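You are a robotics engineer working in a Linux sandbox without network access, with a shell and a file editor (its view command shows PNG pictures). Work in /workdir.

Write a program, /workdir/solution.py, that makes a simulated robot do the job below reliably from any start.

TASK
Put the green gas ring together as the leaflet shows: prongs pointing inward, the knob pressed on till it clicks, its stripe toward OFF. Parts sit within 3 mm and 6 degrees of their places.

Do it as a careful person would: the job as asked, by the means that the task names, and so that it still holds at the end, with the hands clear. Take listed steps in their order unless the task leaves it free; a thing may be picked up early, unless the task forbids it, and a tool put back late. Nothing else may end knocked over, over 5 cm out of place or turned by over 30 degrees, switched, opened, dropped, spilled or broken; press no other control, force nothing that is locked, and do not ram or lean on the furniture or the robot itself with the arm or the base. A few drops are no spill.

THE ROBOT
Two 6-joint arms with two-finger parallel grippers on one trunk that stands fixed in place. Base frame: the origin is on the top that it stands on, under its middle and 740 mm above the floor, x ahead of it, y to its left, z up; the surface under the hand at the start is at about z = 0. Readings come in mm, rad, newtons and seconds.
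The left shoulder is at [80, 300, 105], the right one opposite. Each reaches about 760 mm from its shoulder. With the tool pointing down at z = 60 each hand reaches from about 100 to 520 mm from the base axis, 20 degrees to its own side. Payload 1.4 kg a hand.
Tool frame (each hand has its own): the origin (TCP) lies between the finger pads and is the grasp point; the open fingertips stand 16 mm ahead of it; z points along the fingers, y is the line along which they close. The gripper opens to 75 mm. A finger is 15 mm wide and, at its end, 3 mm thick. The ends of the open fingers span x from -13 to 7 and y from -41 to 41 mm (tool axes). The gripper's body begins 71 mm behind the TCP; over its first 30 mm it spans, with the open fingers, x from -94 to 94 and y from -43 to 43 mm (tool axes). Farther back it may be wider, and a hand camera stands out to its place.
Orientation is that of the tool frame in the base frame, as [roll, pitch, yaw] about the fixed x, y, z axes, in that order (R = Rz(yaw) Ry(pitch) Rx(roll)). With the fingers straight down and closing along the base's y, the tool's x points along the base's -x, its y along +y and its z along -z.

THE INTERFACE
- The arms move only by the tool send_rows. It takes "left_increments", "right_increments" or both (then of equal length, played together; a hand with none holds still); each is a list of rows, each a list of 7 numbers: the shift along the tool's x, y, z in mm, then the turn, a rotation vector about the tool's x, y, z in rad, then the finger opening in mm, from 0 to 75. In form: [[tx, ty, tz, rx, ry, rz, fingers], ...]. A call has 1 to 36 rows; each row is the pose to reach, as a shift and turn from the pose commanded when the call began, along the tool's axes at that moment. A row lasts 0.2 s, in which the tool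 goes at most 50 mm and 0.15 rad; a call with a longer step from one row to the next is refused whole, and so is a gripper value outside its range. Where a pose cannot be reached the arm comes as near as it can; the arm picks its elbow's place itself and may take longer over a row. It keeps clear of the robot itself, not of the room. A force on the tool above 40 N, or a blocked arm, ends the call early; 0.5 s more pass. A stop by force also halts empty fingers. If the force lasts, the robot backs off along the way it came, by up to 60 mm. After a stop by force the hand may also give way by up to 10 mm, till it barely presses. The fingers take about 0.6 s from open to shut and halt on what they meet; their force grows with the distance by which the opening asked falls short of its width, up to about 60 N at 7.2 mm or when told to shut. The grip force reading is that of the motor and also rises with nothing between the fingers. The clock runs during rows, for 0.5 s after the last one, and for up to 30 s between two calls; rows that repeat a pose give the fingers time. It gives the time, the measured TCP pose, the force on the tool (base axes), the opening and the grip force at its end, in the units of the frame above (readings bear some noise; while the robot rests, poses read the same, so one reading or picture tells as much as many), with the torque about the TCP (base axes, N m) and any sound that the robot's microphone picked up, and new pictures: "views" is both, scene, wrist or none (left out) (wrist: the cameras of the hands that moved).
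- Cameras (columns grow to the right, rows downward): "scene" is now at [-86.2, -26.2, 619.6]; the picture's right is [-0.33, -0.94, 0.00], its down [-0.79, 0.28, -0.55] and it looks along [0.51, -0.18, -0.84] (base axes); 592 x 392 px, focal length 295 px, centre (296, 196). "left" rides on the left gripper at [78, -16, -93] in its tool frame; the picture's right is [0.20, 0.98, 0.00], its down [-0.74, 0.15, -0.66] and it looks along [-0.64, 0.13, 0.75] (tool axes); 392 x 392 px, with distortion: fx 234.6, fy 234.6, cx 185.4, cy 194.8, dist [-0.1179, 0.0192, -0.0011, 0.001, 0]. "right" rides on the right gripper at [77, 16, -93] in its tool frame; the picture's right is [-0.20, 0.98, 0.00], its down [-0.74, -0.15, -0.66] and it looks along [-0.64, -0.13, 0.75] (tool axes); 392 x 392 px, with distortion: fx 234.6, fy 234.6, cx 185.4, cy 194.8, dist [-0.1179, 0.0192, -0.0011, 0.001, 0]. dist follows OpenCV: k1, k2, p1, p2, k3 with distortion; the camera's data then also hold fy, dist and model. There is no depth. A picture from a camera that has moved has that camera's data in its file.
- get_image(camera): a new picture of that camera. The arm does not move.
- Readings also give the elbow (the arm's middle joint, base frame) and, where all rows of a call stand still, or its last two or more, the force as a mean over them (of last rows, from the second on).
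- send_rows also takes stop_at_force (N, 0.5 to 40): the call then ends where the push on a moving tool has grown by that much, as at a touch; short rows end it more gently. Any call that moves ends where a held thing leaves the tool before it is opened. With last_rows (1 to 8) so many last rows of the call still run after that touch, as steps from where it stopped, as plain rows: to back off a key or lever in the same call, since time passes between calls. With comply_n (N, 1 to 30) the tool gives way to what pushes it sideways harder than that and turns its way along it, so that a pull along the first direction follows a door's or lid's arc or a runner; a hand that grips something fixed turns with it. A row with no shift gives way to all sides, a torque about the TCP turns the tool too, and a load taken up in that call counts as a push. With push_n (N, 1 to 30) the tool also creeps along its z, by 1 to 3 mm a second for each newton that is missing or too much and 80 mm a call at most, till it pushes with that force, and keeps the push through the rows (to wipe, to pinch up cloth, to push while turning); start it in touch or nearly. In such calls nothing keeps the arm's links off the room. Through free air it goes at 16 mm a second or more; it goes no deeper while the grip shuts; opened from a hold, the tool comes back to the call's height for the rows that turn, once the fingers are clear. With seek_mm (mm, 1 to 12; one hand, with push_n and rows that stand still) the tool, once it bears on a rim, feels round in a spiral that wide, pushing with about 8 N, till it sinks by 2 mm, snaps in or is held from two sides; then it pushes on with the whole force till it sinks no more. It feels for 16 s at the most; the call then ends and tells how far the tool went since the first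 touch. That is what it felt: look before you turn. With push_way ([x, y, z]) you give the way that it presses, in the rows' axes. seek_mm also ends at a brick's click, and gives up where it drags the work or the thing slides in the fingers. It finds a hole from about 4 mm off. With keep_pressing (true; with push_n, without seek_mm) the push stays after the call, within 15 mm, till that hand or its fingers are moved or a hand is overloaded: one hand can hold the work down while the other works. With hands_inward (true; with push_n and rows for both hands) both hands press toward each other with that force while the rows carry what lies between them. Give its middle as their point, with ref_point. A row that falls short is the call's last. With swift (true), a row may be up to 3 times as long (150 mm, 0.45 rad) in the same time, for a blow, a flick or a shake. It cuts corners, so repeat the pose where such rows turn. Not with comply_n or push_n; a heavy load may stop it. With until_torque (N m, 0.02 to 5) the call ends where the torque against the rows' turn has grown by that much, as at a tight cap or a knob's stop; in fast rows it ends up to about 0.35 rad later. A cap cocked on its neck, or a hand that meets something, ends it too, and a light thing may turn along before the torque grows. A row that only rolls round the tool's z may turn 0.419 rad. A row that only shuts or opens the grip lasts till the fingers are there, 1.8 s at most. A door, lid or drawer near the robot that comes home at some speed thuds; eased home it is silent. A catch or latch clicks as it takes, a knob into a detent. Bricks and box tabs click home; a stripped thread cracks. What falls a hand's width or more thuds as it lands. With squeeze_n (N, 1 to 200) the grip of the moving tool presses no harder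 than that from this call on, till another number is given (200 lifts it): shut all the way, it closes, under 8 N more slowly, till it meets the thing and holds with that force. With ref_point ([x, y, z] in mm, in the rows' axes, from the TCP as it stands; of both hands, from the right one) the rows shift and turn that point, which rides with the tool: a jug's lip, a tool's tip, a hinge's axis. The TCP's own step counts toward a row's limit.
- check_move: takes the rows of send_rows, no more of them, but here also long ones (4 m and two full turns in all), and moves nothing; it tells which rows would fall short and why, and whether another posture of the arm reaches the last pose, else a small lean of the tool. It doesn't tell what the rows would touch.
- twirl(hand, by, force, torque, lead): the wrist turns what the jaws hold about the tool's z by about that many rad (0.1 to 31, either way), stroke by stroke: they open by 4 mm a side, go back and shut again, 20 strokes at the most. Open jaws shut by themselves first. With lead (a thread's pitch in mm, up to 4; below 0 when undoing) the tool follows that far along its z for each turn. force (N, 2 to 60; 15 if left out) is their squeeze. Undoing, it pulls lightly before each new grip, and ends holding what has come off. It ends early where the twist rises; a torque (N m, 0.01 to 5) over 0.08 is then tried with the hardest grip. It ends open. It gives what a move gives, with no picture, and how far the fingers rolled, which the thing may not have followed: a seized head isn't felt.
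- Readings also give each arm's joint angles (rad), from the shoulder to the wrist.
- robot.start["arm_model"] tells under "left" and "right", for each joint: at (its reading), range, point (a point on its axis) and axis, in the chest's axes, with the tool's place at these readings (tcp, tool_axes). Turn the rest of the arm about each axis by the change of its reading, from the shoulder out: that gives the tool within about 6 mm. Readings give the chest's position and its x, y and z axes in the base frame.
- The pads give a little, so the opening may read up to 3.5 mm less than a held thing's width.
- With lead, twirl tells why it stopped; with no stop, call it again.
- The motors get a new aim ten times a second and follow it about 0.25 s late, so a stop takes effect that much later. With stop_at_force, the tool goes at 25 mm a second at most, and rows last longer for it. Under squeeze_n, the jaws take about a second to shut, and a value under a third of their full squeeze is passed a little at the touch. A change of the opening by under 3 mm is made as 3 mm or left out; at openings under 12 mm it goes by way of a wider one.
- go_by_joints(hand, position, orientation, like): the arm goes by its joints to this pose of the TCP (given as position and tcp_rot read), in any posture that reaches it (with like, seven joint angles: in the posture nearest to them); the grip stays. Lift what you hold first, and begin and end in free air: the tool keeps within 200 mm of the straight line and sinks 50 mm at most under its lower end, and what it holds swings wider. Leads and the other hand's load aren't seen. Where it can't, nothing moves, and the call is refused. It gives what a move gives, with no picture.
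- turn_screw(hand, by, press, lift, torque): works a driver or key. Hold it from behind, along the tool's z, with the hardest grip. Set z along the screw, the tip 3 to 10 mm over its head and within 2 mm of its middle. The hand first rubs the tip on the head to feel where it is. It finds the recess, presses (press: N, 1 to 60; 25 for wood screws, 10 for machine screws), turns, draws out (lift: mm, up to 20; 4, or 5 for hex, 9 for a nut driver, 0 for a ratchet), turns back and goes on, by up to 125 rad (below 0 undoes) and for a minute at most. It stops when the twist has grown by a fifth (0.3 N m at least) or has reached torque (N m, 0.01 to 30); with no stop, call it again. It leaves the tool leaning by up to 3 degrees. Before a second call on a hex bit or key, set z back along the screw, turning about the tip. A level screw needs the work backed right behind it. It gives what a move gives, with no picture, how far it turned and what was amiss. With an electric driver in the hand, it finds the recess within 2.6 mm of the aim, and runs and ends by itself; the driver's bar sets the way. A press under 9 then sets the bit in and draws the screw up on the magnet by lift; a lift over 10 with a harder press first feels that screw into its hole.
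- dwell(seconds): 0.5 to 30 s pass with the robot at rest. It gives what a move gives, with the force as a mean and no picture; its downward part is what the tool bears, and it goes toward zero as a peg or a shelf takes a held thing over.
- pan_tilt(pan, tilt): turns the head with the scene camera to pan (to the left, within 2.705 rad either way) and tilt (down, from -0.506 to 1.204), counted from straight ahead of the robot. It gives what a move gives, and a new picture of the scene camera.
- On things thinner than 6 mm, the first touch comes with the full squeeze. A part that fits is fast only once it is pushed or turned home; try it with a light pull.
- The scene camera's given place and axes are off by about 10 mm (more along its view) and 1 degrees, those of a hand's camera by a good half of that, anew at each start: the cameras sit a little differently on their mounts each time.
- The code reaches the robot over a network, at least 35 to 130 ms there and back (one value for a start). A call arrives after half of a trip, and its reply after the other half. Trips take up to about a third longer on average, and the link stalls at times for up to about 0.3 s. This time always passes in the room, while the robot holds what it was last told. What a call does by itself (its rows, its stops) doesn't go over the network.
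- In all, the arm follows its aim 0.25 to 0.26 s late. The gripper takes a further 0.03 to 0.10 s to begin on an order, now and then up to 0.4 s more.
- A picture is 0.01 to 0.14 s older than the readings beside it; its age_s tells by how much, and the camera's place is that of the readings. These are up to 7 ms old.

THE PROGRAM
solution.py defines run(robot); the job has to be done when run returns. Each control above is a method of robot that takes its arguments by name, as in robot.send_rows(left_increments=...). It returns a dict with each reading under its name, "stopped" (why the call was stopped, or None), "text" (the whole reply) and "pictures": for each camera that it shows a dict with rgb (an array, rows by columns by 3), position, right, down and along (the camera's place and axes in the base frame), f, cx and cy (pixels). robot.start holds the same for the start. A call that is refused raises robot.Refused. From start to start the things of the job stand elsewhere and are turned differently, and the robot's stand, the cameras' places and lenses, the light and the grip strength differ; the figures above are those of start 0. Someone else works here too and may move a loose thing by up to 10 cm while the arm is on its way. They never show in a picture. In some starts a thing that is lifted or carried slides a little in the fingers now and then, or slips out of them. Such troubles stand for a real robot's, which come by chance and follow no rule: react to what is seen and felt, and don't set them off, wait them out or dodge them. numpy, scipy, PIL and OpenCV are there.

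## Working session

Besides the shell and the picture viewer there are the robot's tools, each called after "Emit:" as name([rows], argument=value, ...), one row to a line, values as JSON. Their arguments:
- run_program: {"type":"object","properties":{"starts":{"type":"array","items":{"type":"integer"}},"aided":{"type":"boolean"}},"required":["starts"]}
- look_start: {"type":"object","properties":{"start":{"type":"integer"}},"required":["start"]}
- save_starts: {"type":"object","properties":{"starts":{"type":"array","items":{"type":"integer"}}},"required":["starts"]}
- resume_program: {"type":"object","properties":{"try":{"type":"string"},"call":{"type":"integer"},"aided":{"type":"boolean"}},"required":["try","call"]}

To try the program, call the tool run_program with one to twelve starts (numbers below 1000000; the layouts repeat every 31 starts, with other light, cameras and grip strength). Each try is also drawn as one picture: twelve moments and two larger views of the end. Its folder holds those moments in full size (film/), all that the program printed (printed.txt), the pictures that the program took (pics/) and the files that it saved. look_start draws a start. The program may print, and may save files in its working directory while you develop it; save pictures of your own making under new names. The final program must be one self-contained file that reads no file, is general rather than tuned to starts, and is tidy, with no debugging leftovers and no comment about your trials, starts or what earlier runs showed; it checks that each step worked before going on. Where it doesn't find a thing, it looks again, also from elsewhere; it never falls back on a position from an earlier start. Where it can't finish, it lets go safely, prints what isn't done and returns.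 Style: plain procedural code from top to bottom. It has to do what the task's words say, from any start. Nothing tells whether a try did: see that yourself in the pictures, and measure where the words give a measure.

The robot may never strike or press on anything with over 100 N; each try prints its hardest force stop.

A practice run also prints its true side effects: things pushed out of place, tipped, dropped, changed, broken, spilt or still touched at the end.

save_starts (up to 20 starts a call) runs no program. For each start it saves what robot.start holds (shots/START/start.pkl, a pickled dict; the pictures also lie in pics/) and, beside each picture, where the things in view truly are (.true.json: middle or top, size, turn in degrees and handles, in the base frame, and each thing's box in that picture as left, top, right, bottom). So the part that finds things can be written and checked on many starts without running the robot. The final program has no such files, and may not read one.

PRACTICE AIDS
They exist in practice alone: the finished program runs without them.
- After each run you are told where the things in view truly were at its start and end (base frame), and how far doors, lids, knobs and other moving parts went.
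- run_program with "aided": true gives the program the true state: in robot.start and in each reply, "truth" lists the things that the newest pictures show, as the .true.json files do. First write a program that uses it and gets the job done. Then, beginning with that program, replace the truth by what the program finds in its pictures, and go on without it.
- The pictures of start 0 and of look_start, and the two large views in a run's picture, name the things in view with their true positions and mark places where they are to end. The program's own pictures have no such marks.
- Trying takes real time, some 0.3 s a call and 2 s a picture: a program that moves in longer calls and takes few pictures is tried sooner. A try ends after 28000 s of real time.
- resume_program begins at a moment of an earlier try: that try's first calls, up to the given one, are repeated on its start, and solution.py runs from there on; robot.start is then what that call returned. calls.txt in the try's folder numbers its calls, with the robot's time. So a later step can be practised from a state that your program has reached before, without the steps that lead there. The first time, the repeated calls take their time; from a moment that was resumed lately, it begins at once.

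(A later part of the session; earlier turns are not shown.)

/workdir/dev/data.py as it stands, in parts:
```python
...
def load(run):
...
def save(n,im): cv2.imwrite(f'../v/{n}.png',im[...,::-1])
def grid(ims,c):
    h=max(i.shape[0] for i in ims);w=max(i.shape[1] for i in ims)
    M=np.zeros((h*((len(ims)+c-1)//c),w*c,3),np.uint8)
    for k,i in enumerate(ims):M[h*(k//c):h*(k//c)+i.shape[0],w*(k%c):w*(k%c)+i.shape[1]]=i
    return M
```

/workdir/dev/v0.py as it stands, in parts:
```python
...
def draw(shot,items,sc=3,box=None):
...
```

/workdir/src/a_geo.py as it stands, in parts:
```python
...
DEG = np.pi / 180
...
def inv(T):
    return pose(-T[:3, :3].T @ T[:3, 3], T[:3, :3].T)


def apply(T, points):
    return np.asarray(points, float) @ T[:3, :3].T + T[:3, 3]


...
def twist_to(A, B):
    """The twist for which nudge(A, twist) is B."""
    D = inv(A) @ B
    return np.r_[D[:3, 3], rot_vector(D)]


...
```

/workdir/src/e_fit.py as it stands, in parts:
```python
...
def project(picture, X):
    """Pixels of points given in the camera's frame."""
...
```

```bash
cd /workdir; cat src/h_move.py src/j_plan.py
```

```text
# ---------------------------------------------------------------------------
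# Moving
# ---------------------------------------------------------------------------

now = {}


class Setback(Exception):
    """A step did not go as it should."""


def reading(hand, name):
    return now["reading"][f"{hand}_{name}"]


def measured(hand):
    return pose(reading(hand, "position"), Rotation.from_euler("xyz", reading(hand, "tcp_rot")).as_matrix())


def joints(hand):
    return inverse(hand, measured(hand))


def tool(hand):
    return true_tool(hand, joints(hand))


def aim_for(hand, T):
    """The reading at which the tool truly is at T."""
    return forward(hand, joints_for(hand, T))


def take_aim(hand):
    """Makes the commanded pose a known one: that where the tool is."""
    now["aim"][hand] = measured(hand)
    now["reading"] = now["robot"].go_by_joints(hand=hand, position=list(map(float, reading(hand, "position"))),
                                               orientation=list(map(float, reading(hand, "tcp_rot"))))


def rows_to(hand, aims):
    rows, last = [], np.zeros(3)
    for T in aims:
        twist = twist_to(now["aim"][hand], T)
        last = min(twist[3:], twist[3:] - 2 * np.pi * unit(twist[3:]), key=lambda turn: norm(turn - last))
        rows.append([*map(float, twist[:3]), *map(float, last), now["opening"][hand]])
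    return {f"{hand}_increments": rows}


def in_reach(hand, aims):
    """Asks the robot whether it can go through these poses without meeting itself."""
    some = [aims[int(i)] for i in np.linspace(0, len(aims) - 1, min(len(aims), 36)).round()]
    try:
        now["why"] = now["robot"].check_move(**rows_to(hand, some))["text"]
        return "every row is in reach" in now["why"]
    except now["robot"].Refused as e:
        now["why"] = str(e)
        return False


def send(hand, aims, **options):
    """Plays poses as rows. Gives the reason if the robot stopped early."""
    while aims:
        count = next((i for i, T in enumerate(aims[:36]) if norm(twist_to(now["aim"][hand], T)[3:]) > 2), 36)
        part, aims = aims[:count], aims[count:]
        now["reading"] = now["robot"].send_rows(**rows_to(hand, part), **options)
        now["aim"][hand] = part[-1]
        stopped = now["reading"]["stopped"]
        if stopped or "push_n" in options or "out of reach" in now["reading"]["text"]:
            take_aim(hand)
            return stopped
    return None


def move(hand, aims, **options):
    stopped = send(hand, aims, **options)
    if stopped:
        raise Setback(f"the {hand} arm was stopped: {stopped}")


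def line(A, B, mm=12.0):
    twist = twist_to(A, B)
    count = int(max(norm(twist[:3]) / mm, norm(twist[3:]) / 0.08)) + 1
    return [nudge(A, twist * (i + 1) / count) for i in range(count)]


def set_fingers(hand, opening):
    now["opening"][hand] = float(opening)
    move(hand, [now["aim"][hand]] * 4)


def joint_steps(hand, postures, mm=30.0):
    """Postures along straight lines in joint space, near enough together to be rows."""
    steps = [postures[0]]
    for a, b in zip(postures, postures[1:]):
        tools = [forward(hand, q) for q in np.linspace(a, b, 7)]
        twists = np.array([twist_to(A, B) for A, B in zip(tools, tools[1:])])
        count = int(6 * max(norm(twists[:, :3]).max() / mm, norm(twists[:, 3:]).max() / 0.125)) + 1
        steps += list(np.linspace(a, b, count + 1)[1:])
    return steps


def raised(hand, q, mm):
    """The tool that much higher: straight up, or swung up from the shoulder where the wrist cannot follow."""
    T = forward(hand, q)
    higher = inverse(hand, pose(mm * UP) @ T)
    return higher if leeway(higher) > 0.03 else q - np.array([0, mm / max(norm((T[:3, 3] - foot(hand))[:2]), 200), 0, 0, 0, 0])


def high_posture(turn, roll=0.0):
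    return np.array([turn, -0.1, 1.6, 1.3, np.pi / 2, roll])


def travel_boxes():
    """The obstacles, the layer in which loose things lie, and the back of the table where leaflets stand."""
    return [*obstacles.values(), box(np.eye(4), [-2000, -2000, -100], [2000, 2000, 45]),
            box(pose([450, 0, 0], ry(LEAFLET_LEAN)), [0, -2000, -200], [400, 2000, 300])]


def carried_balls(hand):
    tips = [(0, s * now["opening"][hand] / 2, 12, 6) for s in (-1, 1)]
    balls = [gripper_balls(max(reading(hand, "gripper_width"), now["opening"][hand])), tips]
    if hand in now["held"]:
        balls.append(shape_balls(*now["held"][hand]))
    return np.vstack(balls)


def ways(hand, goal):
    """Ways to a posture that keep 20 mm from everything, or gain that gap as they leave their ends; short ones first."""
    start, balls, boxes = inverse(hand, now["aim"][hand]), carried_balls(hand), travel_boxes()

    def detours(q):
        return [[], [raised(hand, q, 40)], [raised(hand, q, 90)], [raised(hand, q, 40), high_posture(q[0], q[5])],
                [raised(hand, q, 40), high_posture(0.6 * q[0], q[5])], [raised(hand, q, 60), high_posture(q[0])]]

    candidates = [[start, *out, *back[::-1], goal] for out in detours(start) for back in detours(goal)]
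    for postures in sorted(candidates, key=lambda c: (np.abs(np.diff(c, axis=0)) @ [1, 1, 1, 0.5, 0.5, 0.3]).sum()):
        if any(leeway(q) < 0.01 for q in postures[1:]):
            continue
        steps = joint_steps(hand, postures)
        aims = [forward(hand, q) for q in steps]
        gone = np.r_[0, np.cumsum(norm(np.diff([T[:3, 3] for T in aims], axis=0)))][:, None]
        found = np.array([np.r_[arm_gaps(hand, q, balls, boxes), fold_gap(hand, q, balls)] for q in steps])
        if (found + 2 > np.minimum(20, np.minimum(found[0] + 0.15 * gone, found[-1] + 0.15 * (gone[-1] - gone)))).all():
            yield aims[1:]


def travel(hand, goal, then=()):
    """Goes to a posture, if there is a way and the poses that are to follow are in reach too."""
    for aims, _ in zip(ways(hand, goal), range(3)):
        if in_reach(hand, aims) and (not then or in_reach(hand, aims[::3] + aims[-1:] + list(then))):
            move(hand, line(now["aim"][hand], aims[0], 15)[:-1] + aims + aims[-1:])
            return True
    return False


def park(hand):
    return travel(hand, high_posture(-0.9))


def snap(hand):
    shot = dict(now["robot"].get_image(camera=hand)["pictures"][hand], hand=hand, joints=joints(hand),
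                opening=reading(hand, "gripper_width"))
    return dict(shot, free=beside_fingers(shot))


def viewpoints(hand, point, distance, seed=0):
    """Postures from which the hand's camera has a point in its clear upper half, good ones first."""
    rng = np.random.default_rng(seed)
    balls, boxes, rated = carried_balls(hand), travel_boxes(), []
    for _ in range(400):
        lean, far = rng.uniform(-0.5, 0.5), distance * rng.uniform(0.9, 1.6)
        R = rot([*rng.normal(0, 0.15, 2), 0]) @ rz(rng.uniform(-np.pi, np.pi)) @ ry(lean) @ DOWN
        q = joints_for(hand, pose(point - R @ apply(mount(hand), far * unit(np.array([0, -0.33, 1]))), R))
        if leeway(q) > 0.06 and arm_gaps(hand, q, balls, boxes)[:-1].min() > 25 and fold_gap(hand, q, balls) > 30:
            rated.append((far / distance + 0.5 * max(-lean, 0), q))
    return [q for _, q in sorted(rated, key=lambda r: r[0])]


# ---------------------------------------------------------------------------
# The kit, and the choice of hand, grip and halfway stops
# ---------------------------------------------------------------------------

TILTS = np.array([0, 8, 16, 23, 29, 34, -10, -20]) * DEG


def grips(x, tips, turns=(0,), tilts=TILTS, frame=np.eye(4)):
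    """Tool poses in a part's frame: the fingertips that high, the tool tilted about the line along which they close."""
    return [(frame @ pose([x, 0, tips + 6 * np.cos(tilt) + 7 * abs(np.sin(tilt))], rz(turn) @ ry(-tilt) @ DOWN)
             @ pose([0, 0, -10]), 3 * tilt ** 2) for turn in turns for tilt in tilts]


def kind(shape, grips, width, opening, clear, entry, seats, round=True):
    """width: between the pads; clear: the rise that frees the open fingers; entry: how deep it goes into its seat."""
    return dict(shape=shape, grips=grips, width=width, opening=opening, clear=clear, entry=entry, seats=seats, round=round)


BOTH_WAYS = (0, np.pi)
KINDS = {
    "dish": kind(dish_shape(), grips(0, 0, BOTH_WAYS, frame=pose([0, 60.6, 6], rx(-14 * DEG))), 3, 26, 24, 16.6,
                 [pose([0, 0, PLATE_TOP])]),
    "head": kind(head_shape(), grips(0, 11.5), 54, 74, 28, 12.5, [pose([0, 0, 61.5])]),
    "ring": kind(ring_shape(), grips(0, 3), 54, 74, 22, 6, [pose([0, 0, 86.5])]),
    "cap": kind(cap_shape(), grips(0, 6.5), 57, 75, 21, 6.7, [pose([0, 0, 93.8])]),
    "prong": kind(prong_shape(), grips(1, 46, BOTH_WAYS, np.r_[TILTS, 42 * DEG]), 6, 24, 30, 13.3,
                  [T @ pose([0, 0, PLATE_TOP], rz(np.pi)) for T in SOCKETS], False),
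    "knob": kind(knob_shape(), grips(0, 10.5, BOTH_WAYS), 10.6, 32, 26, 8.5, [pose([SPINDLE_X, 0, 60.4])], False),
}
BASES = {"stove": stove_shape(), "rack": rack_shape()}

things = {}


def note(name, T, on=None):
    """Records where a thing is: T is in the frame of the stove or rack that it is on, else in the base frame."""
    things[name] = dict(pose=T, on=on)
    for each in [name] + [n for n in things if things[n]["on"] == name]:
        low, high = bounds(shape_of(each))
        pad = [0, 5, 0] if each.startswith("prong") else 0
        obstacles[each] = box(where(each), low - pad, high + pad)


def forget(name):
    things.pop(name, None)
    obstacles.pop(name, None)


def kind_of(name):
    return KINDS[name.split()[0]]


def shape_of(name):
    return BASES[name] if name in BASES else kind_of(name)["shape"]


def in_room(site):
    return where(site["on"]) @ site["pose"] if site["on"] else site["pose"]


def where(name):
    return in_room(things[name])


def loaded(base):
    """The shape of the stove or rack with all that is on it."""
    return joined([BASES[base]] + [moved(shape_of(n), t["pose"]) for n, t in things.items() if t["on"] == base],
                  mix=BASES[base]["mix"])


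def rise_at(name, site):
    return max(kind_of(name)["clear"], kind_of(name)["entry"] + 10 if site["on"] else 0)


def stances(hand, name, site):
    """For each grip, the (cost, turn of the part) pairs with which the hand can take or leave a part at a site."""
    part, T, rise = kind_of(name), in_room(site), pose(rise_at(name, site) * UP)
    balls = gripper_balls(part["opening"])
    tips = np.array([(0, s * (part["opening"] / 2 + 2), 12, 5) for s in (-1, 1)])
    boxes = [b for n, b in obstacles.items() if n != name]
    beside = [b for n, b in obstacles.items() if n not in (name, "table", site["on"])
              and not (site["on"] and n in things and things[n]["on"] == site["on"])]
    result = []
    for grip, _ in part["grips"]:
        result.append([])
        for turn in np.arange(0, 360, 12) * DEG if part["round"] else [0.0]:
            if name == "dish" and site["on"] and abs(wrap(4 * turn)) > 100 * DEG:
                continue
            hold = T @ pose(R=rz(turn)) @ grip
            q = joints_for(hand, hold)
            room = leeway(q)
            if room > 0.03 and (room := min(room, leeway(joints_for(hand, rise @ hold)))) > 0.03:
                gap = min(arm_gaps(hand, q, balls, boxes).min(), gaps(apply(hold, tips[:, :3]), tips[:, 3], beside).min())
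                fold = fold_gap(hand, q, balls)
                if gap > 4 and fold > 3:
                    result[-1].append((0.06 / room + 8 / gap + 15 / fold + 0.05 * q[5] ** 2, turn))
        result[-1].sort()
    return result


def legs(name, source, target):
    """The ways to carry a part between two sites, each given by its stances for both hands; cheap ones first."""
    found = [dict(cost=a + b[0][0] + kind_of(name)["grips"][g][1], hand=hand, grip=g, turn=turn)
             for hand in SIDE for g, (takes, b) in enumerate(zip(source[hand], target[hand])) if b
             for a, turn in takes]
    return sorted(found, key=lambda leg: leg["cost"])


def free_seats(name):
    taken = [t["pose"] for n, t in things.items() if t["on"] == "stove" and n != name and n.split()[0] == name.split()[0]]
    return [dict(pose=T, on="stove") for T in kind_of(name)["seats"] if all(norm((T - U)[:3, 3]) > 20 for U in taken)]


def halfway_sites(name, goal):
    """Where a part can be set down to be taken again with another hand or grip."""
    if name.startswith("prong"):
        return [site for site in free_seats(name) if norm((in_room(site) - where(name))[:3, 3]) > 20]
    low, high = bounds(shape_of(name))
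    boxes = [b for n, b in obstacles.items() if n not in (name, "table")]
    middle = (where(name)[:3, 3] + in_room(goal)[:3, 3]) / 2
    spots = [np.array([x, y, 10.0]) for x in range(140, 441, 30) for y in range(-520, 800, 30)]
    spots = [p for p in spots if gaps(p[None], high[0] + 30, boxes).min() > 0 and looks_free(p, high[0] + 25)]
    chosen = []
    for p in sorted(spots, key=lambda p: norm(p - middle)):
        if all(norm(p - c) > 80 for c in chosen) and len(chosen) < 8:
            chosen.append(p)
    yaws = [0] if kind_of(name)["round"] else np.arange(0, 360, 45) * DEG
    return [dict(pose=flat(p[0], p[1], yaw), on=None) for p in chosen for yaw in yaws]


def plan(name, goal):
    """The next site for a part on its way to a goal, and the legs that lead there."""
    def both(site):
        return {hand: stances(hand, name, site) for hand in SIDE}

    def cost(a, b):
        return min([leg["cost"] + 4 for leg in legs(name, a, b)[:1]] + [np.inf])

    source, target = both(things[name]), both(goal)
    if cost(source, target) < 10:
        return goal, legs(name, source, target)
    sites = [goal] + halfway_sites(name, goal)
    options = [target] + [both(site) for site in sites[1:]]
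    last = [0] + [cost(o, target) for o in options[1:]]
    first = [cost(source, o) for o in options]
    if not np.isfinite(np.add(first, last)).any():
        last = [min(cost(o, p) + rest for p, rest in zip(options, last) if rest < np.inf) if f < np.inf else f
                for o, f in zip(options, first)]
    best = np.argmin(np.add(first, last))
    return sites[best], legs(name, source, options[best]) if first[best] + last[best] < np.inf else []
```

```bash
cd /workdir; cat src/k_hand.py; cat dev/hook.py dev/t2.py dev/sv.py dev/tr.sh dev/build.py dev/v0.py dev/lay.py
```

```text
# ---------------------------------------------------------------------------
# Taking a part and putting it down, by what the hand's camera shows
# ---------------------------------------------------------------------------

SHIVER = np.array([0.6, 1.3, -1.3, 1.1, 1.1, 1.1]) * DEG


def settle(hand, T, mm=0.8, point=(0, 0, 0)):
    """Brings a point of the tool to its place at T. A dying shiver undoes the joints' friction; their sag is aimed off."""
    goal = joints_for(hand, T)
    for _ in range(4):
        q = np.clip(goal + now["sag"][hand], LOWEST, HIGHEST)
        shiver = SHIVER * np.minimum(1, np.minimum(q - LOWEST, HIGHEST - q) / np.abs(SHIVER))
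        aims = [forward(hand, q + a * (-1) ** i * shiver) for i, a in enumerate(np.r_[np.linspace(0.9, 0.1, 14), 0, 0])]
        move(hand, line(now["aim"][hand], aims[-1]) + aims)
        now["sag"][hand] = np.clip(now["sag"][hand] + 0.6 * (goal - joints(hand)), -1.2 * DEG, 1.2 * DEG)
        miss = apply(T, point) - apply(tool(hand), point)
        trace("     settle", miss, now["sag"][hand] / DEG * [1, 1, 1, DEG, DEG, DEG], leeway(q))
        if norm(miss * [1, 1, 0.4]) < mm:
            break


def slide(hand, shift, mm=4.0):
    """Shifts the tool in a straight line from where it is aimed."""
    T = true_tool(hand, inverse(hand, now["aim"][hand]))
    aims = [aim_for(hand, U) for U in line(T, pose(shift) @ T, mm)]
    move(hand, aims + aims[-1:])


def held_triangles(hand):
    if hand not in now["held"]:
        return []
    shape, T = now["held"][hand]
    return [apply(inv(mount(hand)) @ T, shape["triangles"])]


def see_base(shot, base):
    """Where the stove or the rack is, as this picture shows it."""
    if base == "rack":
        suppose(LOOSE, where("rack"), 6, 2.5)
    fit = sight_standing(shot, STOVE if base == "stove" else LOOSE, loaded(base), 0.35, held_triangles(shot["hand"]))
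    if fit is None:
        return None
    note(base, place_of(STOVE if base == "stove" else LOOSE))
    return camera_of(shot) @ fit["pose"]


def see_thing(shot, name, mm):
    """Where a part is, as this picture shows it, if it is within about mm of where it was."""
    site = things[name]
    if site["on"]:
        base = see_base(shot, site["on"])
        return None if base is None else base @ site["pose"]
    suppose(LOOSE, site["pose"], mm, 0.1 if kind_of(name)["round"] else min(2 * mm, 15))
    fit = sight_standing(shot, LOOSE, shape_of(name), 0.42)
    if fit is None:
        return None
    note(name, place_of(LOOSE))
    return camera_of(shot) @ fit["pose"]


def see_held(shot, name, doubt):
    """Updates where the part sits in the hand."""
    hand = shot["hand"]
    shape, T = now["held"][hand]
    A = adjoint(inv(T))
    fit = locate(shot, shape, inv(mount(hand)) @ T, A @ doubt @ A.T)
    if fit is None or fit["merit"] < 0.35:
        return False
    now["held"][hand] = shape, mount(hand) @ fit["pose"]
    return True


def approach(hand, name, leg):
    """Goes to look at a part from above the planned grip."""
    part = kind_of(name)
    hold = where(name) @ pose(R=rz(leg["turn"])) @ part["grips"][leg["grip"]][0]
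    near = pose(rise_at(name, things[name]) * UP) @ hold
    inward = pose(8 * unit((foot(hand) - hold[:3, 3]) * [1, 1, 0]) - 3 * UP) @ hold
    return travel(hand, raised(hand, joints_for(hand, near), 35), [aim_for(hand, T) for T in (near, hold, inward)])


def take(hand, name, leg):
    part, site = kind_of(name), things[name]
    grip = pose(R=rz(leg["turn"])) @ part["grips"][leg["grip"]][0]
    rise = rise_at(name, site) * UP
    set_fingers(hand, part["opening"])
    T = where(name)
    for _ in range(4):
        settle(hand, pose(rise) @ T @ grip, 0.8)
        T = see_thing(snap(hand), name, 3)
        if T is None:
            raise Setback(f"lost sight of the {name}")
        miss = twist_to(pose(rise) @ T @ grip, tool(hand))
        if norm(miss[:2]) < 1.2 and norm(miss[3:]) < 1.2 * DEG:
            break
    for _ in range(3):
        shift = (T @ grip)[:3, 3] - tool(hand)[:3, 3]
        if abs(shift[2]) > 0.6:
            slide(hand, shift * [0, 0, 1])
    seen = see_thing(snap(hand), name, 1.5)
    inside = inv(tool(hand)) @ (T if seen is None else seen)
    set_fingers(hand, 0)
    if abs(reading(hand, "gripper_width") + 1.5 - part["width"]) > 4:
        raise Setback(f"the fingers did not close on the {name}")
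    now["held"][hand] = part["shape"], inside
    forget(name)
    slide(hand, rise + 3 * UP)
    return see_held(snap(hand), name, spread(1.5, 1.5, 1.5, 1.5, 1.5, 1.5))


def hold_at(hand, name, site):
    """The cheapest tool pose that puts the held part on a site."""
    part, inside = kind_of(name), now["held"][hand][1]
    grip = inv(inside)
    saved = part["grips"]
    part["grips"] = [(grip, 0)]
    turns = stances(hand, name, site)[0]
    part["grips"] = saved
    return [turn for _, turn in turns]


def put(hand, name, site):
    part = kind_of(name)
    rise = rise_at(name, site)
    for turn in hold_at(hand, name, site)[:6]:
        seat = site["pose"] @ pose(R=rz(turn))
        hold = in_room(dict(site, pose=seat)) @ inv(now["held"][hand][1])
        near = pose(rise * UP) @ hold
        if travel(hand, raised(hand, joints_for(hand, near), 25), [aim_for(hand, T) for T in (near, hold)]):
            break
    else:
        raise Setback(f"no way to carry the {name}")
    entry = part["entry"] if site["on"] else 0
    for height in [rise] + [entry + 4] * 5:
        shot = snap(hand)
        see_held(shot, name, spread(1.5, 1.0, 1.5, 1, 1, 1))
        base = see_base(shot, "stove") if site["on"] else np.eye(4)
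        if base is None:
            raise Setback("lost sight of the stove")
        miss = twist_to(base @ seat, tool(hand) @ now["held"][hand][1])
        trace("align", name, miss)
        if miss[2] < entry + 7 and norm(miss[:2]) < 0.7 and norm(miss[3:5]) < 0.8 * DEG:
            break
        settle(hand, pose(height * UP) @ base @ seat @ inv(now["held"][hand][1]), 0.6 if height < rise else 3,
               now["held"][hand][1][:3, 3])
    press(hand, name, base, seat)
    set_fingers(hand, min(75, part["width"] + 14))
    del now["held"][hand]
    note(name, seat, site["on"])
    slide(hand, (part["clear"] + 2) * UP)


def press(hand, name, base, seat):
    T = tool(hand)
    way = twist_to(aim_for(hand, T), aim_for(hand, pose(-UP) @ T))[:3]
    options = dict(push_n=25 if name == "knob" else 6, push_way=list(map(float, way)), seek_mm=3)
    now["reading"] = now["robot"].send_rows(**rows_to(hand, [now["aim"][hand]] * 3), **options)
    trace("press", name, twist_to(base @ seat, tool(hand) @ now["held"][hand][1]), now["reading"]["text"].split("\n"))
    take_aim(hand)
    shot = snap(hand)
    see_held(shot, name, spread(1.5, 1.0, 1.5, 1.5, 1.5, 1.5))
    base = see_base(shot, "stove")
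    trace("after", name, twist_to(base @ seat, tool(hand) @ now["held"][hand][1]))


import pickle,time
np.set_printoptions(precision=2, suppress=True, linewidth=200)
LOG=[];SHOTS=[];TXT=open('trace.txt','w')
def trace(*a):
    def f(x):
        if isinstance(x,np.ndarray) and x.shape==(6,):return str(x/[1,1,1,DEG,DEG,DEG])
        if isinstance(x,list) and x and isinstance(x[0],str):return ' | '.join(l for l in x if not l.startswith(('left_','right_','chest','head pan','time_s','truth')) and 'picture' not in l)[:400]
        if isinstance(x,(float,np.floating)):return '%.2f'%x
        return str(x)
    print('%.0f #%d'%(now['reading']['time_s'],len(SHOTS)-1),*map(f,a),file=TXT,flush=True)
_snap=snap
def snap(hand):
    s=_snap(hand);s['n']=len(SHOTS);SHOTS.append(dict(shot={k:v for k,v in s.items()},fits=[]));return s
_locate=locate
def locate(shot,shape,guess,cov,blockers=(),**k):
    f=_locate(shot,shape,guess,cov,blockers,**k)
    if 'n' in shot:SHOTS[shot['n']]['fits'].append(dict(shape={k:(v.astype(np.float32) if isinstance(v,np.ndarray) else v) for k,v in shape.items()},guess=guess,cov=cov,blockers=[b.astype(np.float32) for b in blockers],fit=f,C=camera_of(shot) if 'hand' in shot else None))
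    trace('   fit',len(shape['edges']),*(('None',) if f is None else (f['share'],f['merit'],int(f['amount']),twist_to(guess,f['pose']))))
    return f
def dump(): pickle.dump(dict(log=LOG,shots=SHOTS),open('log.pkl','wb'))
_take_aim=take_aim
def take_aim(hand):
    r=now['reading']
    if r.get('stopped') or 'out of reach' in r['text']:trace('STOP',r.get('stopped'),r['text'].split('\n'))
    _take_aim(hand)
_in_reach=in_reach
def in_reach(hand,aims):
    ok=_in_reach(hand,aims)
    if not ok:trace('  no reach',hand,inverse(hand,aims[-1]).round(2).tolist(),len(aims),now['why'][:200])
    return ok
NM={'gas ring body':'stove','enamel drip dish':'dish','burner head':'head','brass flame ring':'ring','burner cap':'cap','gas ring knob':'knob','support rack':'rack'}
def looks_free(p,r):return True
def calibrate(h):
    for w in (20,75):
        set_fingers(h,w);sight_fingers(snap(h))
    seen=[]
    for q in viewpoints(h,apply(where('stove'),[-20,0,60]),210):
        if all(abs(q[5]-p[5])>.6 for p in seen) and travel(h,q):
            seen.append(q);see_base(snap(h),'stove')
            if len(seen)==3:break
    park(h)
def run(robot):
    now.update(robot=robot,reading=robot.start,aim={},opening={h:75. for h in SIDE},held={},sag={h:np.zeros(6) for h in SIDE})
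    begin_belief();begin_room();things.clear()
    for t in robot.start['truth']:
        if t['name'] in NM:note(NM[t['name']],flat(*t['centre'][:2],(t['yaw']+90)*DEG)@pose([8*('body' in t['name']),0,0]))
    suppose(STOVE,where('stove'),3,1)
    obstacles['leaflet']=box(where('stove')@pose([140,0,0],ry(LEAFLET_LEAN)),[0,-210,-50],[100,210,297])
    for k in range(4):note(f'prong {k}',SLOTS[k],'rack')
    try:
        for h in SIDE: take_aim(h);park(h)
        for h in SIDE: calibrate(h)
        for n in ['dish','head','ring','cap']+[f'prong {k}' for k in range(4)]+['knob']:
            goal=free_seats(n)[0]
            for it in range(3):
                site,lg=plan(n,goal)
                for leg in lg[:30]:
                    h=leg['hand'];park(other(h))
                    if approach(h,n,leg):
                        see_thing(snap(h),n,6)
                        if approach(h,n,leg):break
                else: raise Setback('no leg '+n)
                trace('LEG',n,leg)
                trace('held',take(h,n,leg),reading(h,'gripper_width'))
                put(h,n,site)
                if site is goal:break
        for h in SIDE:park(h)
    except Setback as e: print(e)
    finally: dump()
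from v0 import *
import sys
L=pickle.load(open(f'/workdir/runs/{sys.argv[1]}/log.pkl','rb'))['shots']
ids=[int(a) for a in sys.argv[2:] if a.lstrip('-').isdigit()];raw='raw' in sys.argv
sc=2 if len(ids)<=6 else 1.5 if len(ids)<=9 else 1
ims=[]
for i in ids:
    x=L[i];s=dict(x['shot']);s['rgb']=(255*(s['rgb']/255)**.75).astype(np.uint8)
    im=draw(s,[] if raw else [(f['shape'],f['fit']['pose'] if f['fit'] else f['guess'],f['blockers']) for f in x['fits']],sc,(20,0,372,290) if 'hand' in s else None)
    cv2.putText(im,str(i),(5,20),0,.7,(255,255,0),2);ims.append(im)
save('a',grid(ims,{1:1,2:2,4:2}.get(len(ids),3 if len(ids)<=9 else 5)))
#!/bin/bash
# usage: tr.sh run [grep pattern to keep]
grep -v -e ' fit ' -e settle -e 'no reach' /workdir/runs/$1/trace.txt | sed 's/[a-z]* joints allow[^|]*|//; s/np.float64//g; s/the [a-z]* tool went since the first touch//' | cut -c1-190
import sys,glob
s=''.join(open(f).read() for f in sorted(glob.glob('/workdir/src/*.py')))
for f in sys.argv[1:]: s+='\n\n'+open('/workdir/dev/'+f).read()
s=s.rstrip('\n')+'\n'
compile(s,'solution.py','exec');open('/workdir/solution.py','w').write(s);print(len(s.splitlines()),'lines')
import pickle,time,glob
for f in sorted(glob.glob('/workdir/src/*.py')): exec(compile(open(f).read(),f,'exec'))
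from data import load,save,grid,ortho
np.set_printoptions(precision=2, suppress=True, linewidth=200)
def draw(shot,items,sc=3,box=None):
    im=cv2.resize(shot['rgb'],None,fx=sc,fy=sc,interpolation=cv2.INTER_CUBIC)
    for it in items:
        shape,T=it[:2]
        e=visible_edges(shot,shape,T,it[2] if len(it)>2 else ())
        if not len(e['points']):continue
        uv=project(shot,apply(T,e['points']))
        for (u,v),s in zip(uv,e['sign']):
            cv2.circle(im,(int(round((u+.5)*sc-.5)),int(round((v+.5)*sc-.5))),1 if sc>2 else 0,(255,0,0) if s else (0,255,0),-1)
    if box is not None: im=im[max(0,int(box[1]*sc)):int(box[3]*sc),max(0,int(box[0]*sc)):int(box[2]*sc)]
    return np.ascontiguousarray(im)
def ba(build,P,free,obs,reaches=(3,3,2,2,1.5,1.5),pw=0.05,verbose=True):
    """obs: dicts with shot,T,guess,prior,blockers(optional),group(optional: shared object pose given C cam pose)"""
    P={k:v+(np.random.rand()*.01 if k in free else 0) for k,v in P.items()}
    for reach in reaches:
        M=build(P);dM=[]
        for k in free:
            for e in (1e-4,-1e-4):
                M2=build({**P,k:P[k]+e})
                if M2['edges'].shape==M['edges'].shape:break
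            dM.append((M2['edges'][:,:3]-M['edges'][:,:3])/e)
        dM=np.stack(dM,-1);n=len(free)
        Z=[]
        for o in obs:
            e=visible_edges(o['shot'],M,o['T'],o.get('blockers',()))
            if len(e['index'])<10:continue
            off,clear,J=match_edges(o['shot'],M,e,o['T'],reach)
            Jp=(J[:,:3,None]*dM[e['index']]).sum(1)
            Z.append([o,off,clear*e['weight'],J,Jp,np.zeros(6),e['weight'].sum()])
        dp=np.zeros(n)
        for it in range(4):
            H=np.eye(n)*pw;g=np.zeros(n);tmp=[];sh=[]
            for z in Z:
                o,off,c,J,Jp,st,am=z
                miss=off-J@st-Jp@dp;w=c/(1+(miss/(.4*reach))**2)**2
                A=np.linalg.inv((J.T*w)@J+o['prior']);B=(J.T*w)@Jp;b=(J.T*w)@off+o['prior']@twist_to(o['T'],o['guess'])
                H+=(Jp.T*w)@Jp-B.T@A@B;g+=(Jp.T*w)@off-B.T@A@b;tmp.append((A,B,b))
                o['share']=(c*np.exp(-.5*(miss/.7)**2)).sum()/am;sh.append(o['share'])
                o['info']=(J.T*w)@J
            dp=np.linalg.solve(H,g)
            for z,(A,B,b) in zip(Z,tmp):z[5]=A@(b-B@dp)
        for z in Z:z[0]['T']=nudge(z[0]['T'],z[5])
        for k,d in zip(free,dp):P[k]+=d
        if verbose:print(reach,'share %.3f'%np.mean(sh),'max step %.2f'%abs(dp).max())
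    sd=np.sqrt(np.diag(np.linalg.inv(H)))
    print(', '.join(f'{k}={P[k]:.2f}({s:.2f})' for k,s in zip(free,sd)))
    return P
from v0 import *
import json,sys
NM={'gas ring body':'stove','enamel drip dish':'dish','burner head':'head','brass flame ring':'ring','burner cap':'cap','gas ring knob':'knob','support rack':'rack'}
def truths(s):
    out=[]
    for f in glob.glob(f'/workdir/shots/{s}/**/*.true.json',recursive=True):
        j=json.load(open(f));out+=j['things'] if isinstance(j,dict) else j
    return out
def layout(s):
    L={};tr=truths(s)
    for t in tr:
        if t['name'] in NM: L[NM[t['name']]]=flat(*t['centre'][:2],(t['yaw']+90)*DEG)
    L['stove']=L['stove']@pose([8,0,0])
    if 'rack' not in L:
        P=[t for t in tr if 'prong' in t['name']];c=np.unique([t['centre'] for t in P],axis=0).mean(0)
        L['rack']=flat(*c[:2],(P[0]['yaw']+180)*DEG)@pose([-20,0,0])
    for t in tr:
        if t['name']=='leaflet':
            T=flat(*t['centre'][:2],(t['yaw']+90)*DEG)@pose([-96,0,0])
            if abs(apply(inv(L['stove']),T[:3,3])[1])<250:L['leaflet']=T
    return L
if __name__=='__main__':
  def looks_free(p,r):return True
  import v0;v0.looks_free=looks_free
  for s in map(int,sys.argv[1:]):
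    L=layout(s);begin_belief();begin_room();things.clear();t0=time.time()
    for n,T in L.items():
        if n!='leaflet':note(n,T)
    obstacles['leaflet']=box(L.get('leaflet',L['stove']@pose([140,0,0]))@pose(R=ry(LEAFLET_LEAN)),[0,-210,-50],[100,210,297])
    for k in range(4):note(f'prong {k}',SLOTS[k],'rack')
    txt=[]
    for n in ['dish','head','ring','cap']+[f'prong {k}' for k in range(4)]+['knob']:
        if n not in things:continue
        goal=free_seats(n)[0];t=''
        for it in range(4):
            site,lg=plan(n,goal)
            if not lg:t+='FAIL';note(n,goal['pose'],'stove');break
            t+='%s%d(%.1f)'%(lg[0]['hand'][0],lg[0]['grip'],lg[0]['cost']);note(n,site['pose'],site['on'])
            if site is goal:break
            t+='>'
        txt.append(n[0]+':'+t)
    print(s,' '.join(txt),'%.0fs'%(time.time()-t0),flush=True)
```

```bash
cd /workdir; dev/tr.sh 013_start13 | tail -42; cd dev; export OMP_NUM_THREADS=1 OPENBLAS_NUM_THREADS=1; python3 sv.py 013_start13 59 60 61 63 65 67
```

```text
154 #21 held True 52.50
157 #22 align head [ 0.6   0.7  53.93  0.42 -0.33 -0.45]
162 #23 align head [ 2.34  2.37 26.97  0.12 -0.42 -0.42]
174 #24 align head [-0.38 -0.83 15.09 -0.01  0.07  0.54]
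179 #25 align head [ 0.26  0.22 18.19  0.02  0.11 -0.5 ]
198 #25 press head [ 0.76  1.1   0.94  0.09  0.81 -0.43]  : [0.1, -0.1, 0.1]
198 #26 after head [ 0.01 -0.57  1.78 -0.02  0.98 -0.01]
231 #28 LEG ring {'cost': (1.7648186629705165), 'hand': 'left', 'grip': 6, 'turn': (3.5604716740684323)}
244 #31 held True 53.10
250 #32 align ring [-4.26 -1.85 43.19 -0.82  0.89  0.5 ]
255 #33 align ring [-1.46 -0.73 19.94  0.47  0.15  0.2 ]
267 #34 align ring [ 0.3   0.54 10.45 -0.16  0.05  0.29]
286 #34 press ring [ 0.56  0.1  -1.62  0.11 -2.57 -0.23]  : [-0.1, 0.0, -0.5]
286 #35 after ring [ 0.95  0.53  1.33 -0.94 -1.22 -0.53]
297 #36 LEG cap {'cost': (1.1085602603088591), 'hand': 'left', 'grip': 1, 'turn': (2.722713633111154)}
319 #40 held True 55.70
323 #41 align cap [-0.55 -0.55 38.96 -0.45 -1.3   0.35]
328 #42 align cap [-0.    0.32 18.72  0.24 -0.41  0.22]
332 #43 align cap [-0.06  0.27  9.78  0.29 -0.04  0.07]
351 #43 press cap [-0.55  0.85 -0.87  0.09  1.11  0.42]  : [-0.2, 0.0, 0.1]
352 #44 after cap [-0.23  0.22 -0.28 -0.02  1.06  0.56]
362 #45 LEG prong 0 {'cost': (2.7693812663490407), 'hand': 'left', 'grip': 9, 'turn': 0.0}
385 #48 held True 5.40
394 #49 align prong 0 [-0.77  0.96 57.3   3.67  2.66 -0.75]
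398 #50 align prong 0 [-1.05  0.38 28.2  -0.27  0.16 -0.16]
411 #51 align prong 0 [-0.73 -0.11 15.71 -0.1   0.14  0.2 ]
415 #52 align prong 0 [-0.59  0.55 17.04  0.25  0.11  0.07]
427 #53 align prong 0 [ 2.18  0.57 16.3   0.31 -1.35  0.18]
444 #54 align prong 0 [ 0.44  0.39 16.74 -0.04 -0.45 -0.24]
463 #54 press prong 0 [ 0.84  1.05 -4.75  0.87 -0.31 -0.81]  : [-0.5, 0.1, 0.0]
463 #55 after prong 0 [ 0.84 -0.03 -3.54  0.83 -0.31 -0.75]
478 #56 LEG prong 1 {'cost': (1.6063492791638174), 'hand': 'right', 'grip': 2, 'turn': 0.0}
494 #59 held True 5.40
497 #60 align prong 1 [-0.94 -2.91 60.83 -0.58 -0.76 -0.33]
502 #61 align prong 1 [-3.26  0.99 24.55  0.13  0.98  0.13]
518 #62 align prong 1 [-2.31  0.02 15.41  0.59  0.65 -0.24]
534 #63 align prong 1 [-3.06  1.05 16.38  1.47  0.91  0.14]
550 #64 align prong 1 [-2.45  1.04 15.49  1.09  0.75  0.62]
563 #65 align prong 1 [ 0.53  0.05 16.98  0.03 -0.04  0.08]
582 #65 press prong 1 [ 4.88 -1.18  6.61  0.08 -5.12  0.89]  : [-0.3, -0.2, -0.5]
583 #66 after prong 1 [ 4.65  1.19  8.17  0.69 -5.37  1.35]
602 #67 LEG prong 1 {'cost': (1.5562335401912433), 'hand': 'left', 'grip': 11, 'turn': 0.0}
```

View /workdir/v/a.png

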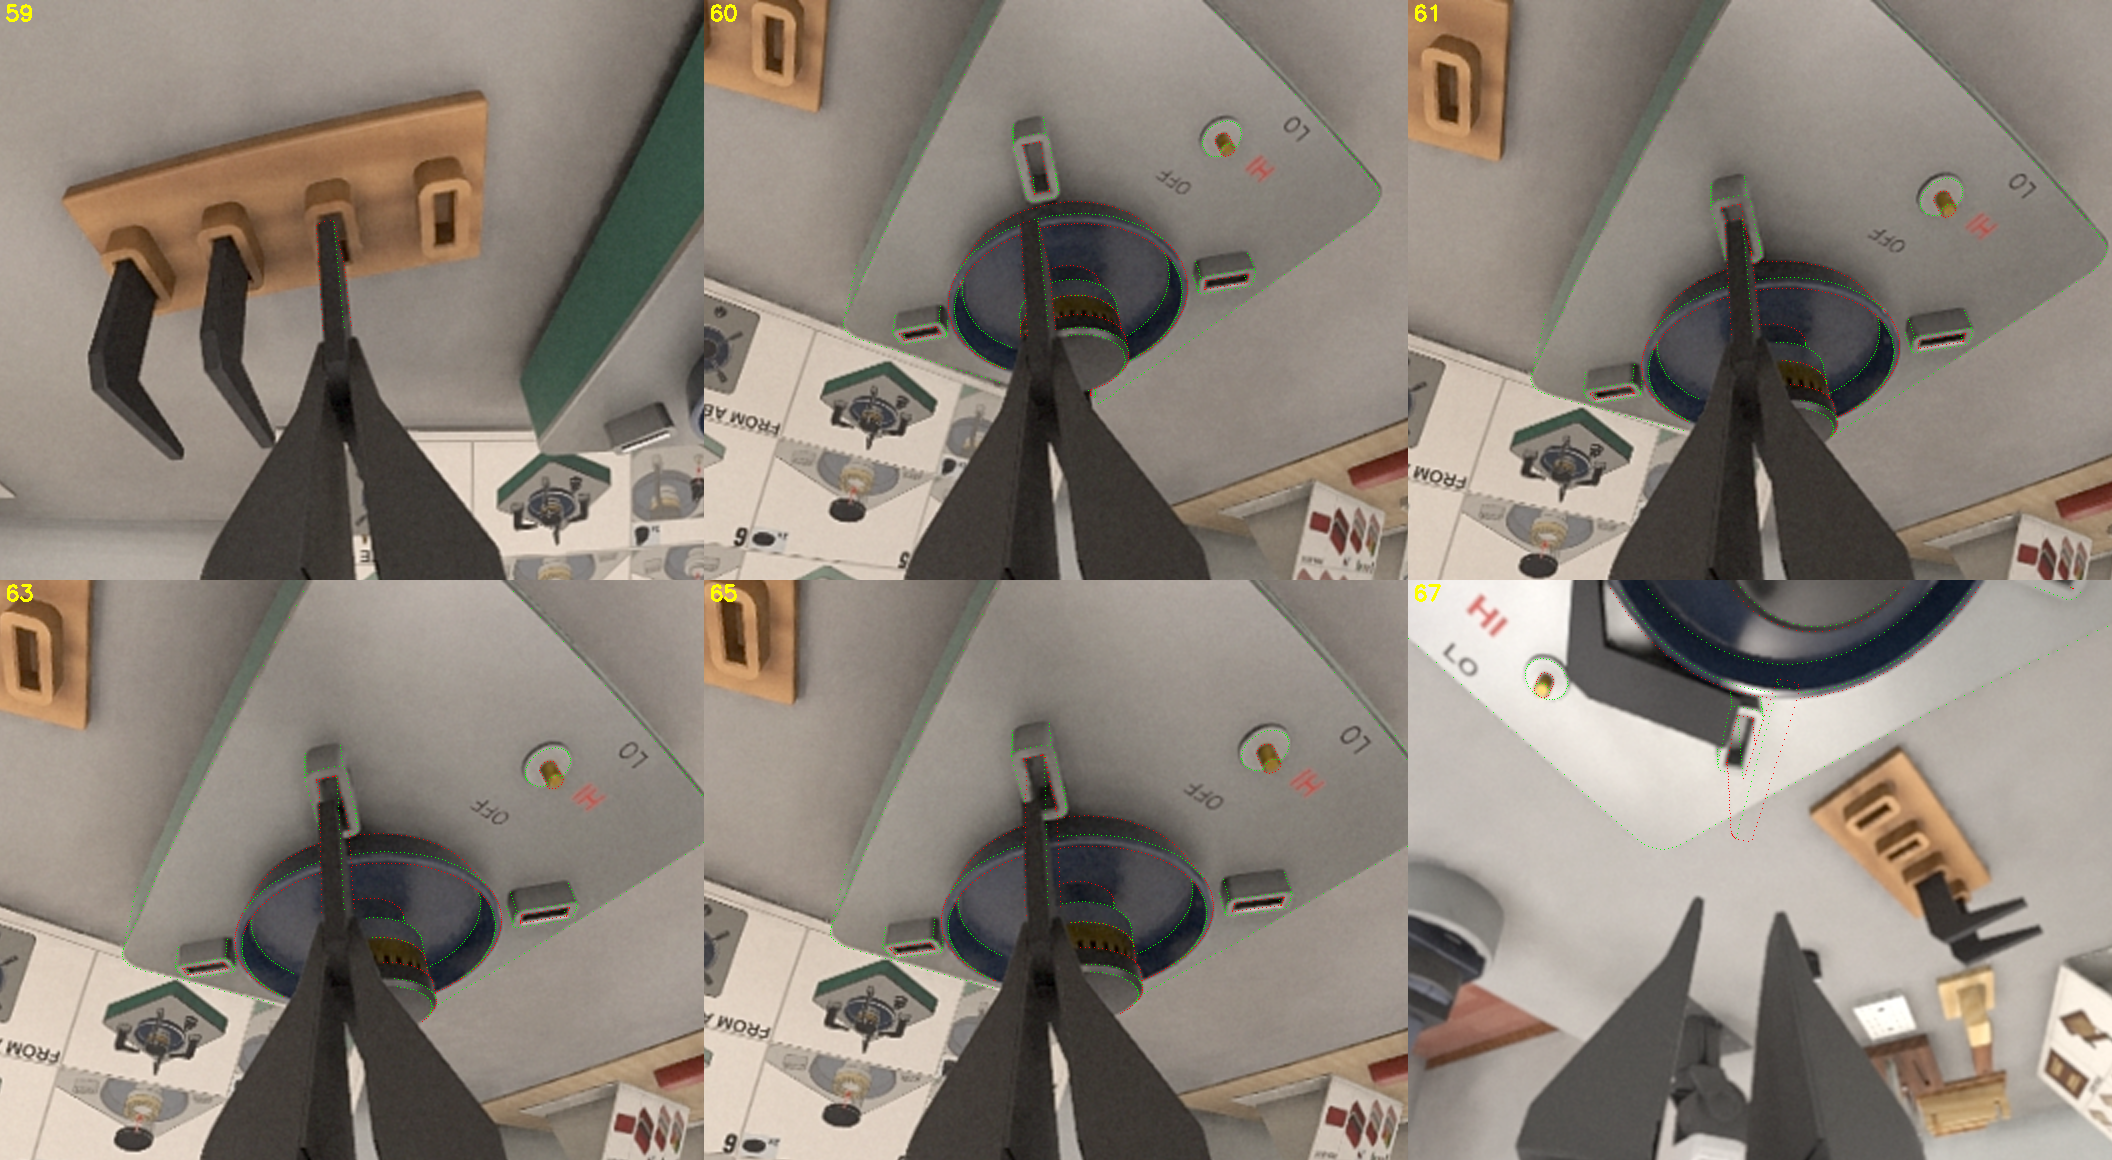

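```bash
cd /workdir/dev; export OMP_NUM_THREADS=1 OPENBLAS_NUM_THREADS=1; cat > /tmp/a.py <<'E'
import sys;sys.path.insert(0,'/workdir/dev')
from v0 import *
L=pickle.load(open('/workdir/runs/013_start13/log.pkl','rb'))['shots']
for i in list(range(47,56))+list(range(58,67)):
    for f in L[i]['fits']:
        if len(f['shape']['edges'])<600 and f['fit']:
            print(i,twist_to(f['guess'],f['fit']['pose'])/[1,1,1,DEG,DEG,DEG],'%.2f'%f['fit']['share'],np.sqrt(np.diag(np.linalg.inv(f['fit']['information']+np.eye(6)*1e-4)))/[1,1,1,DEG,DEG,DEG])
ims=[]
for i in (54,55,65,66):
    x=L[i];s=dict(x['shot']);s['rgb']=(255*(s['rgb']/255)**.6).astype(np.uint8)
    f=[f for f in x['fits'] if len(f['shape']['edges'])<600][0]
    c=project(s,apply(f['fit']['pose'],[0,0,15]))
    b=(c[0]-45,c[1]-40,c[0]+45,c[1]+50)
    ims.append(draw(s,[],5,b)[:445,:445]);ims.append(draw(s,[(f['shape'],f['fit']['pose'] if f['fit'] else f['guess'],f['blockers']) for f in x['fits']],5,b)[:445,:445])
save('a',grid(ims,4))
E
python3 /tmp/a.py; grep -e '#6[2-6]' /workdir/runs/013_start13/trace.txt | grep -e settle -e press| cut -c1-400
```

```text
48 [-0.64  2.63 -0.34  1.29  0.53 -0.33] 0.51 [0.91 0.26 1.92 0.36 0.43 0.38]
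49 [-0.22  0.16 -0.15  0.17  0.07 -0.17] 0.67 [0.79 0.19 1.59 0.28 0.38 0.35]
50 [ 0.03  0.   -0.12 -0.05 -0.01 -0.16] 0.55 [0.83 0.23 1.76 0.37 0.34 0.42]
51 [-0.24  0.13 -0.16  0.16  0.14 -0.  ] 0.49 [0.93 0.26 2.03 0.39 0.36 0.53]
52 [ 0.07  0.15 -0.17  0.17 -0.07  0.05] 0.53 [0.92 0.23 1.96 0.34 0.38 0.52]
53 [ 1.74  0.36 -0.56  0.32 -1.32  0.13] 0.52 [0.98 0.24 2.   0.35 0.38 0.56]
54 [ 0.4  -0.02 -0.4   0.02 -0.36 -0.01] 0.51 [1.93 0.3  1.85 0.43 1.29 0.51]
55 [-0.55  3.81 -0.25  1.82  0.23 -0.58] 0.32 [5.1  0.79 7.58 0.57 2.11 0.79]
59 [ 0.82  0.3   0.12 -0.   -0.36  0.09] 0.72 [ 6.12  0.78  6.64  1.51 10.6   0.83]
60 [-0.26  0.08 -0.09  0.03  0.07 -0.04] 0.44 [ 7.8   2.71  9.03  2.3  16.66 13.7 ]
61 [-0.36  0.28 -0.15  0.19  0.11  0.11] 0.37 [ 8.52  1.37 14.97  2.66 17.76  3.51]
62 [-2.31  0.55 -1.36  0.44  0.68 -0.01] 0.43 [10.02  1.48 10.47  2.88 17.77  3.25]
63 [-3.97  1.79 -1.76  1.48  1.05  0.6 ] 0.45 [ 7.83  1.05  8.63  2.35 13.83  2.46]
64 [-2.82  1.5  -1.34  1.14  0.75  0.45] 0.37 [ 9.31  1.45 10.72  2.53 13.1   2.43]
65 [-2.93  1.04 -1.46  0.6   0.81  0.27] 0.35 [5.01 0.91 6.55 1.06 5.3  1.65]
66 [-0.25  0.47 -0.01  0.47  0.09  0.48] 0.36 [13.1   2.2  15.31  2.93 15.39  2.07]
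522 #62      settle [-0.07 -0.79 -1.04] [ 0.04 -0.32 -0.39 -0.21  0.14  0.09] 0.32
526 #62      settle [-0.61 -0.79 -0.66] [ 0.04 -0.3  -0.35 -0.14  0.15  0.15] 0.32
530 #62      settle [0.08 0.49 1.79] [ 0.02 -0.29 -0.61  0.04  0.09  0.15] 0.32
534 #62      settle [-1.11 -0.46 -0.94] [ 0.07 -0.42 -0.29 -0.12  0.06  0.05] 0.32
538 #63      settle [0.53 1.11 0.92] [ 0.11 -0.35 -0.5  -0.08  0.11  0.03] 0.33
542 #63      settle [0.1  0.77 0.29] [ 0.04 -0.4  -0.46 -0.18 -0.07  0.06] 0.33
546 #63      settle [ 0.34 -0.89 -0.71] [ 0.04 -0.45 -0.29 -0.27  0.   -0.07] 0.33
550 #63      settle [-0.43 -0.5   0.38] [ 0.01 -0.51 -0.27 -0.21 -0.03  0.  ] 0.33
555 #64      settle [ 0.41 -0.69  0.54] [ 0.01 -0.55 -0.28 -0.15  0.09  0.07] 0.34
559 #64      settle [ 0.19  1.43 -0.54] [ 0.06 -0.46 -0.32 -0.27  0.1   0.1 ] 0.34
563 #64      settle [-0.12 -0.5   0.03] [ 0.05 -0.45 -0.35 -0.18  0.11  0.12] 0.34
582 #65 press prong 1 [ 4.88 -1.18  6.61  0.08 -5.12  0.89] right joints allow a turn about the tool's z of: [2.094, -2.094] | the right tool went since the first touch: [-0.3, -0.2, -0.5]
```

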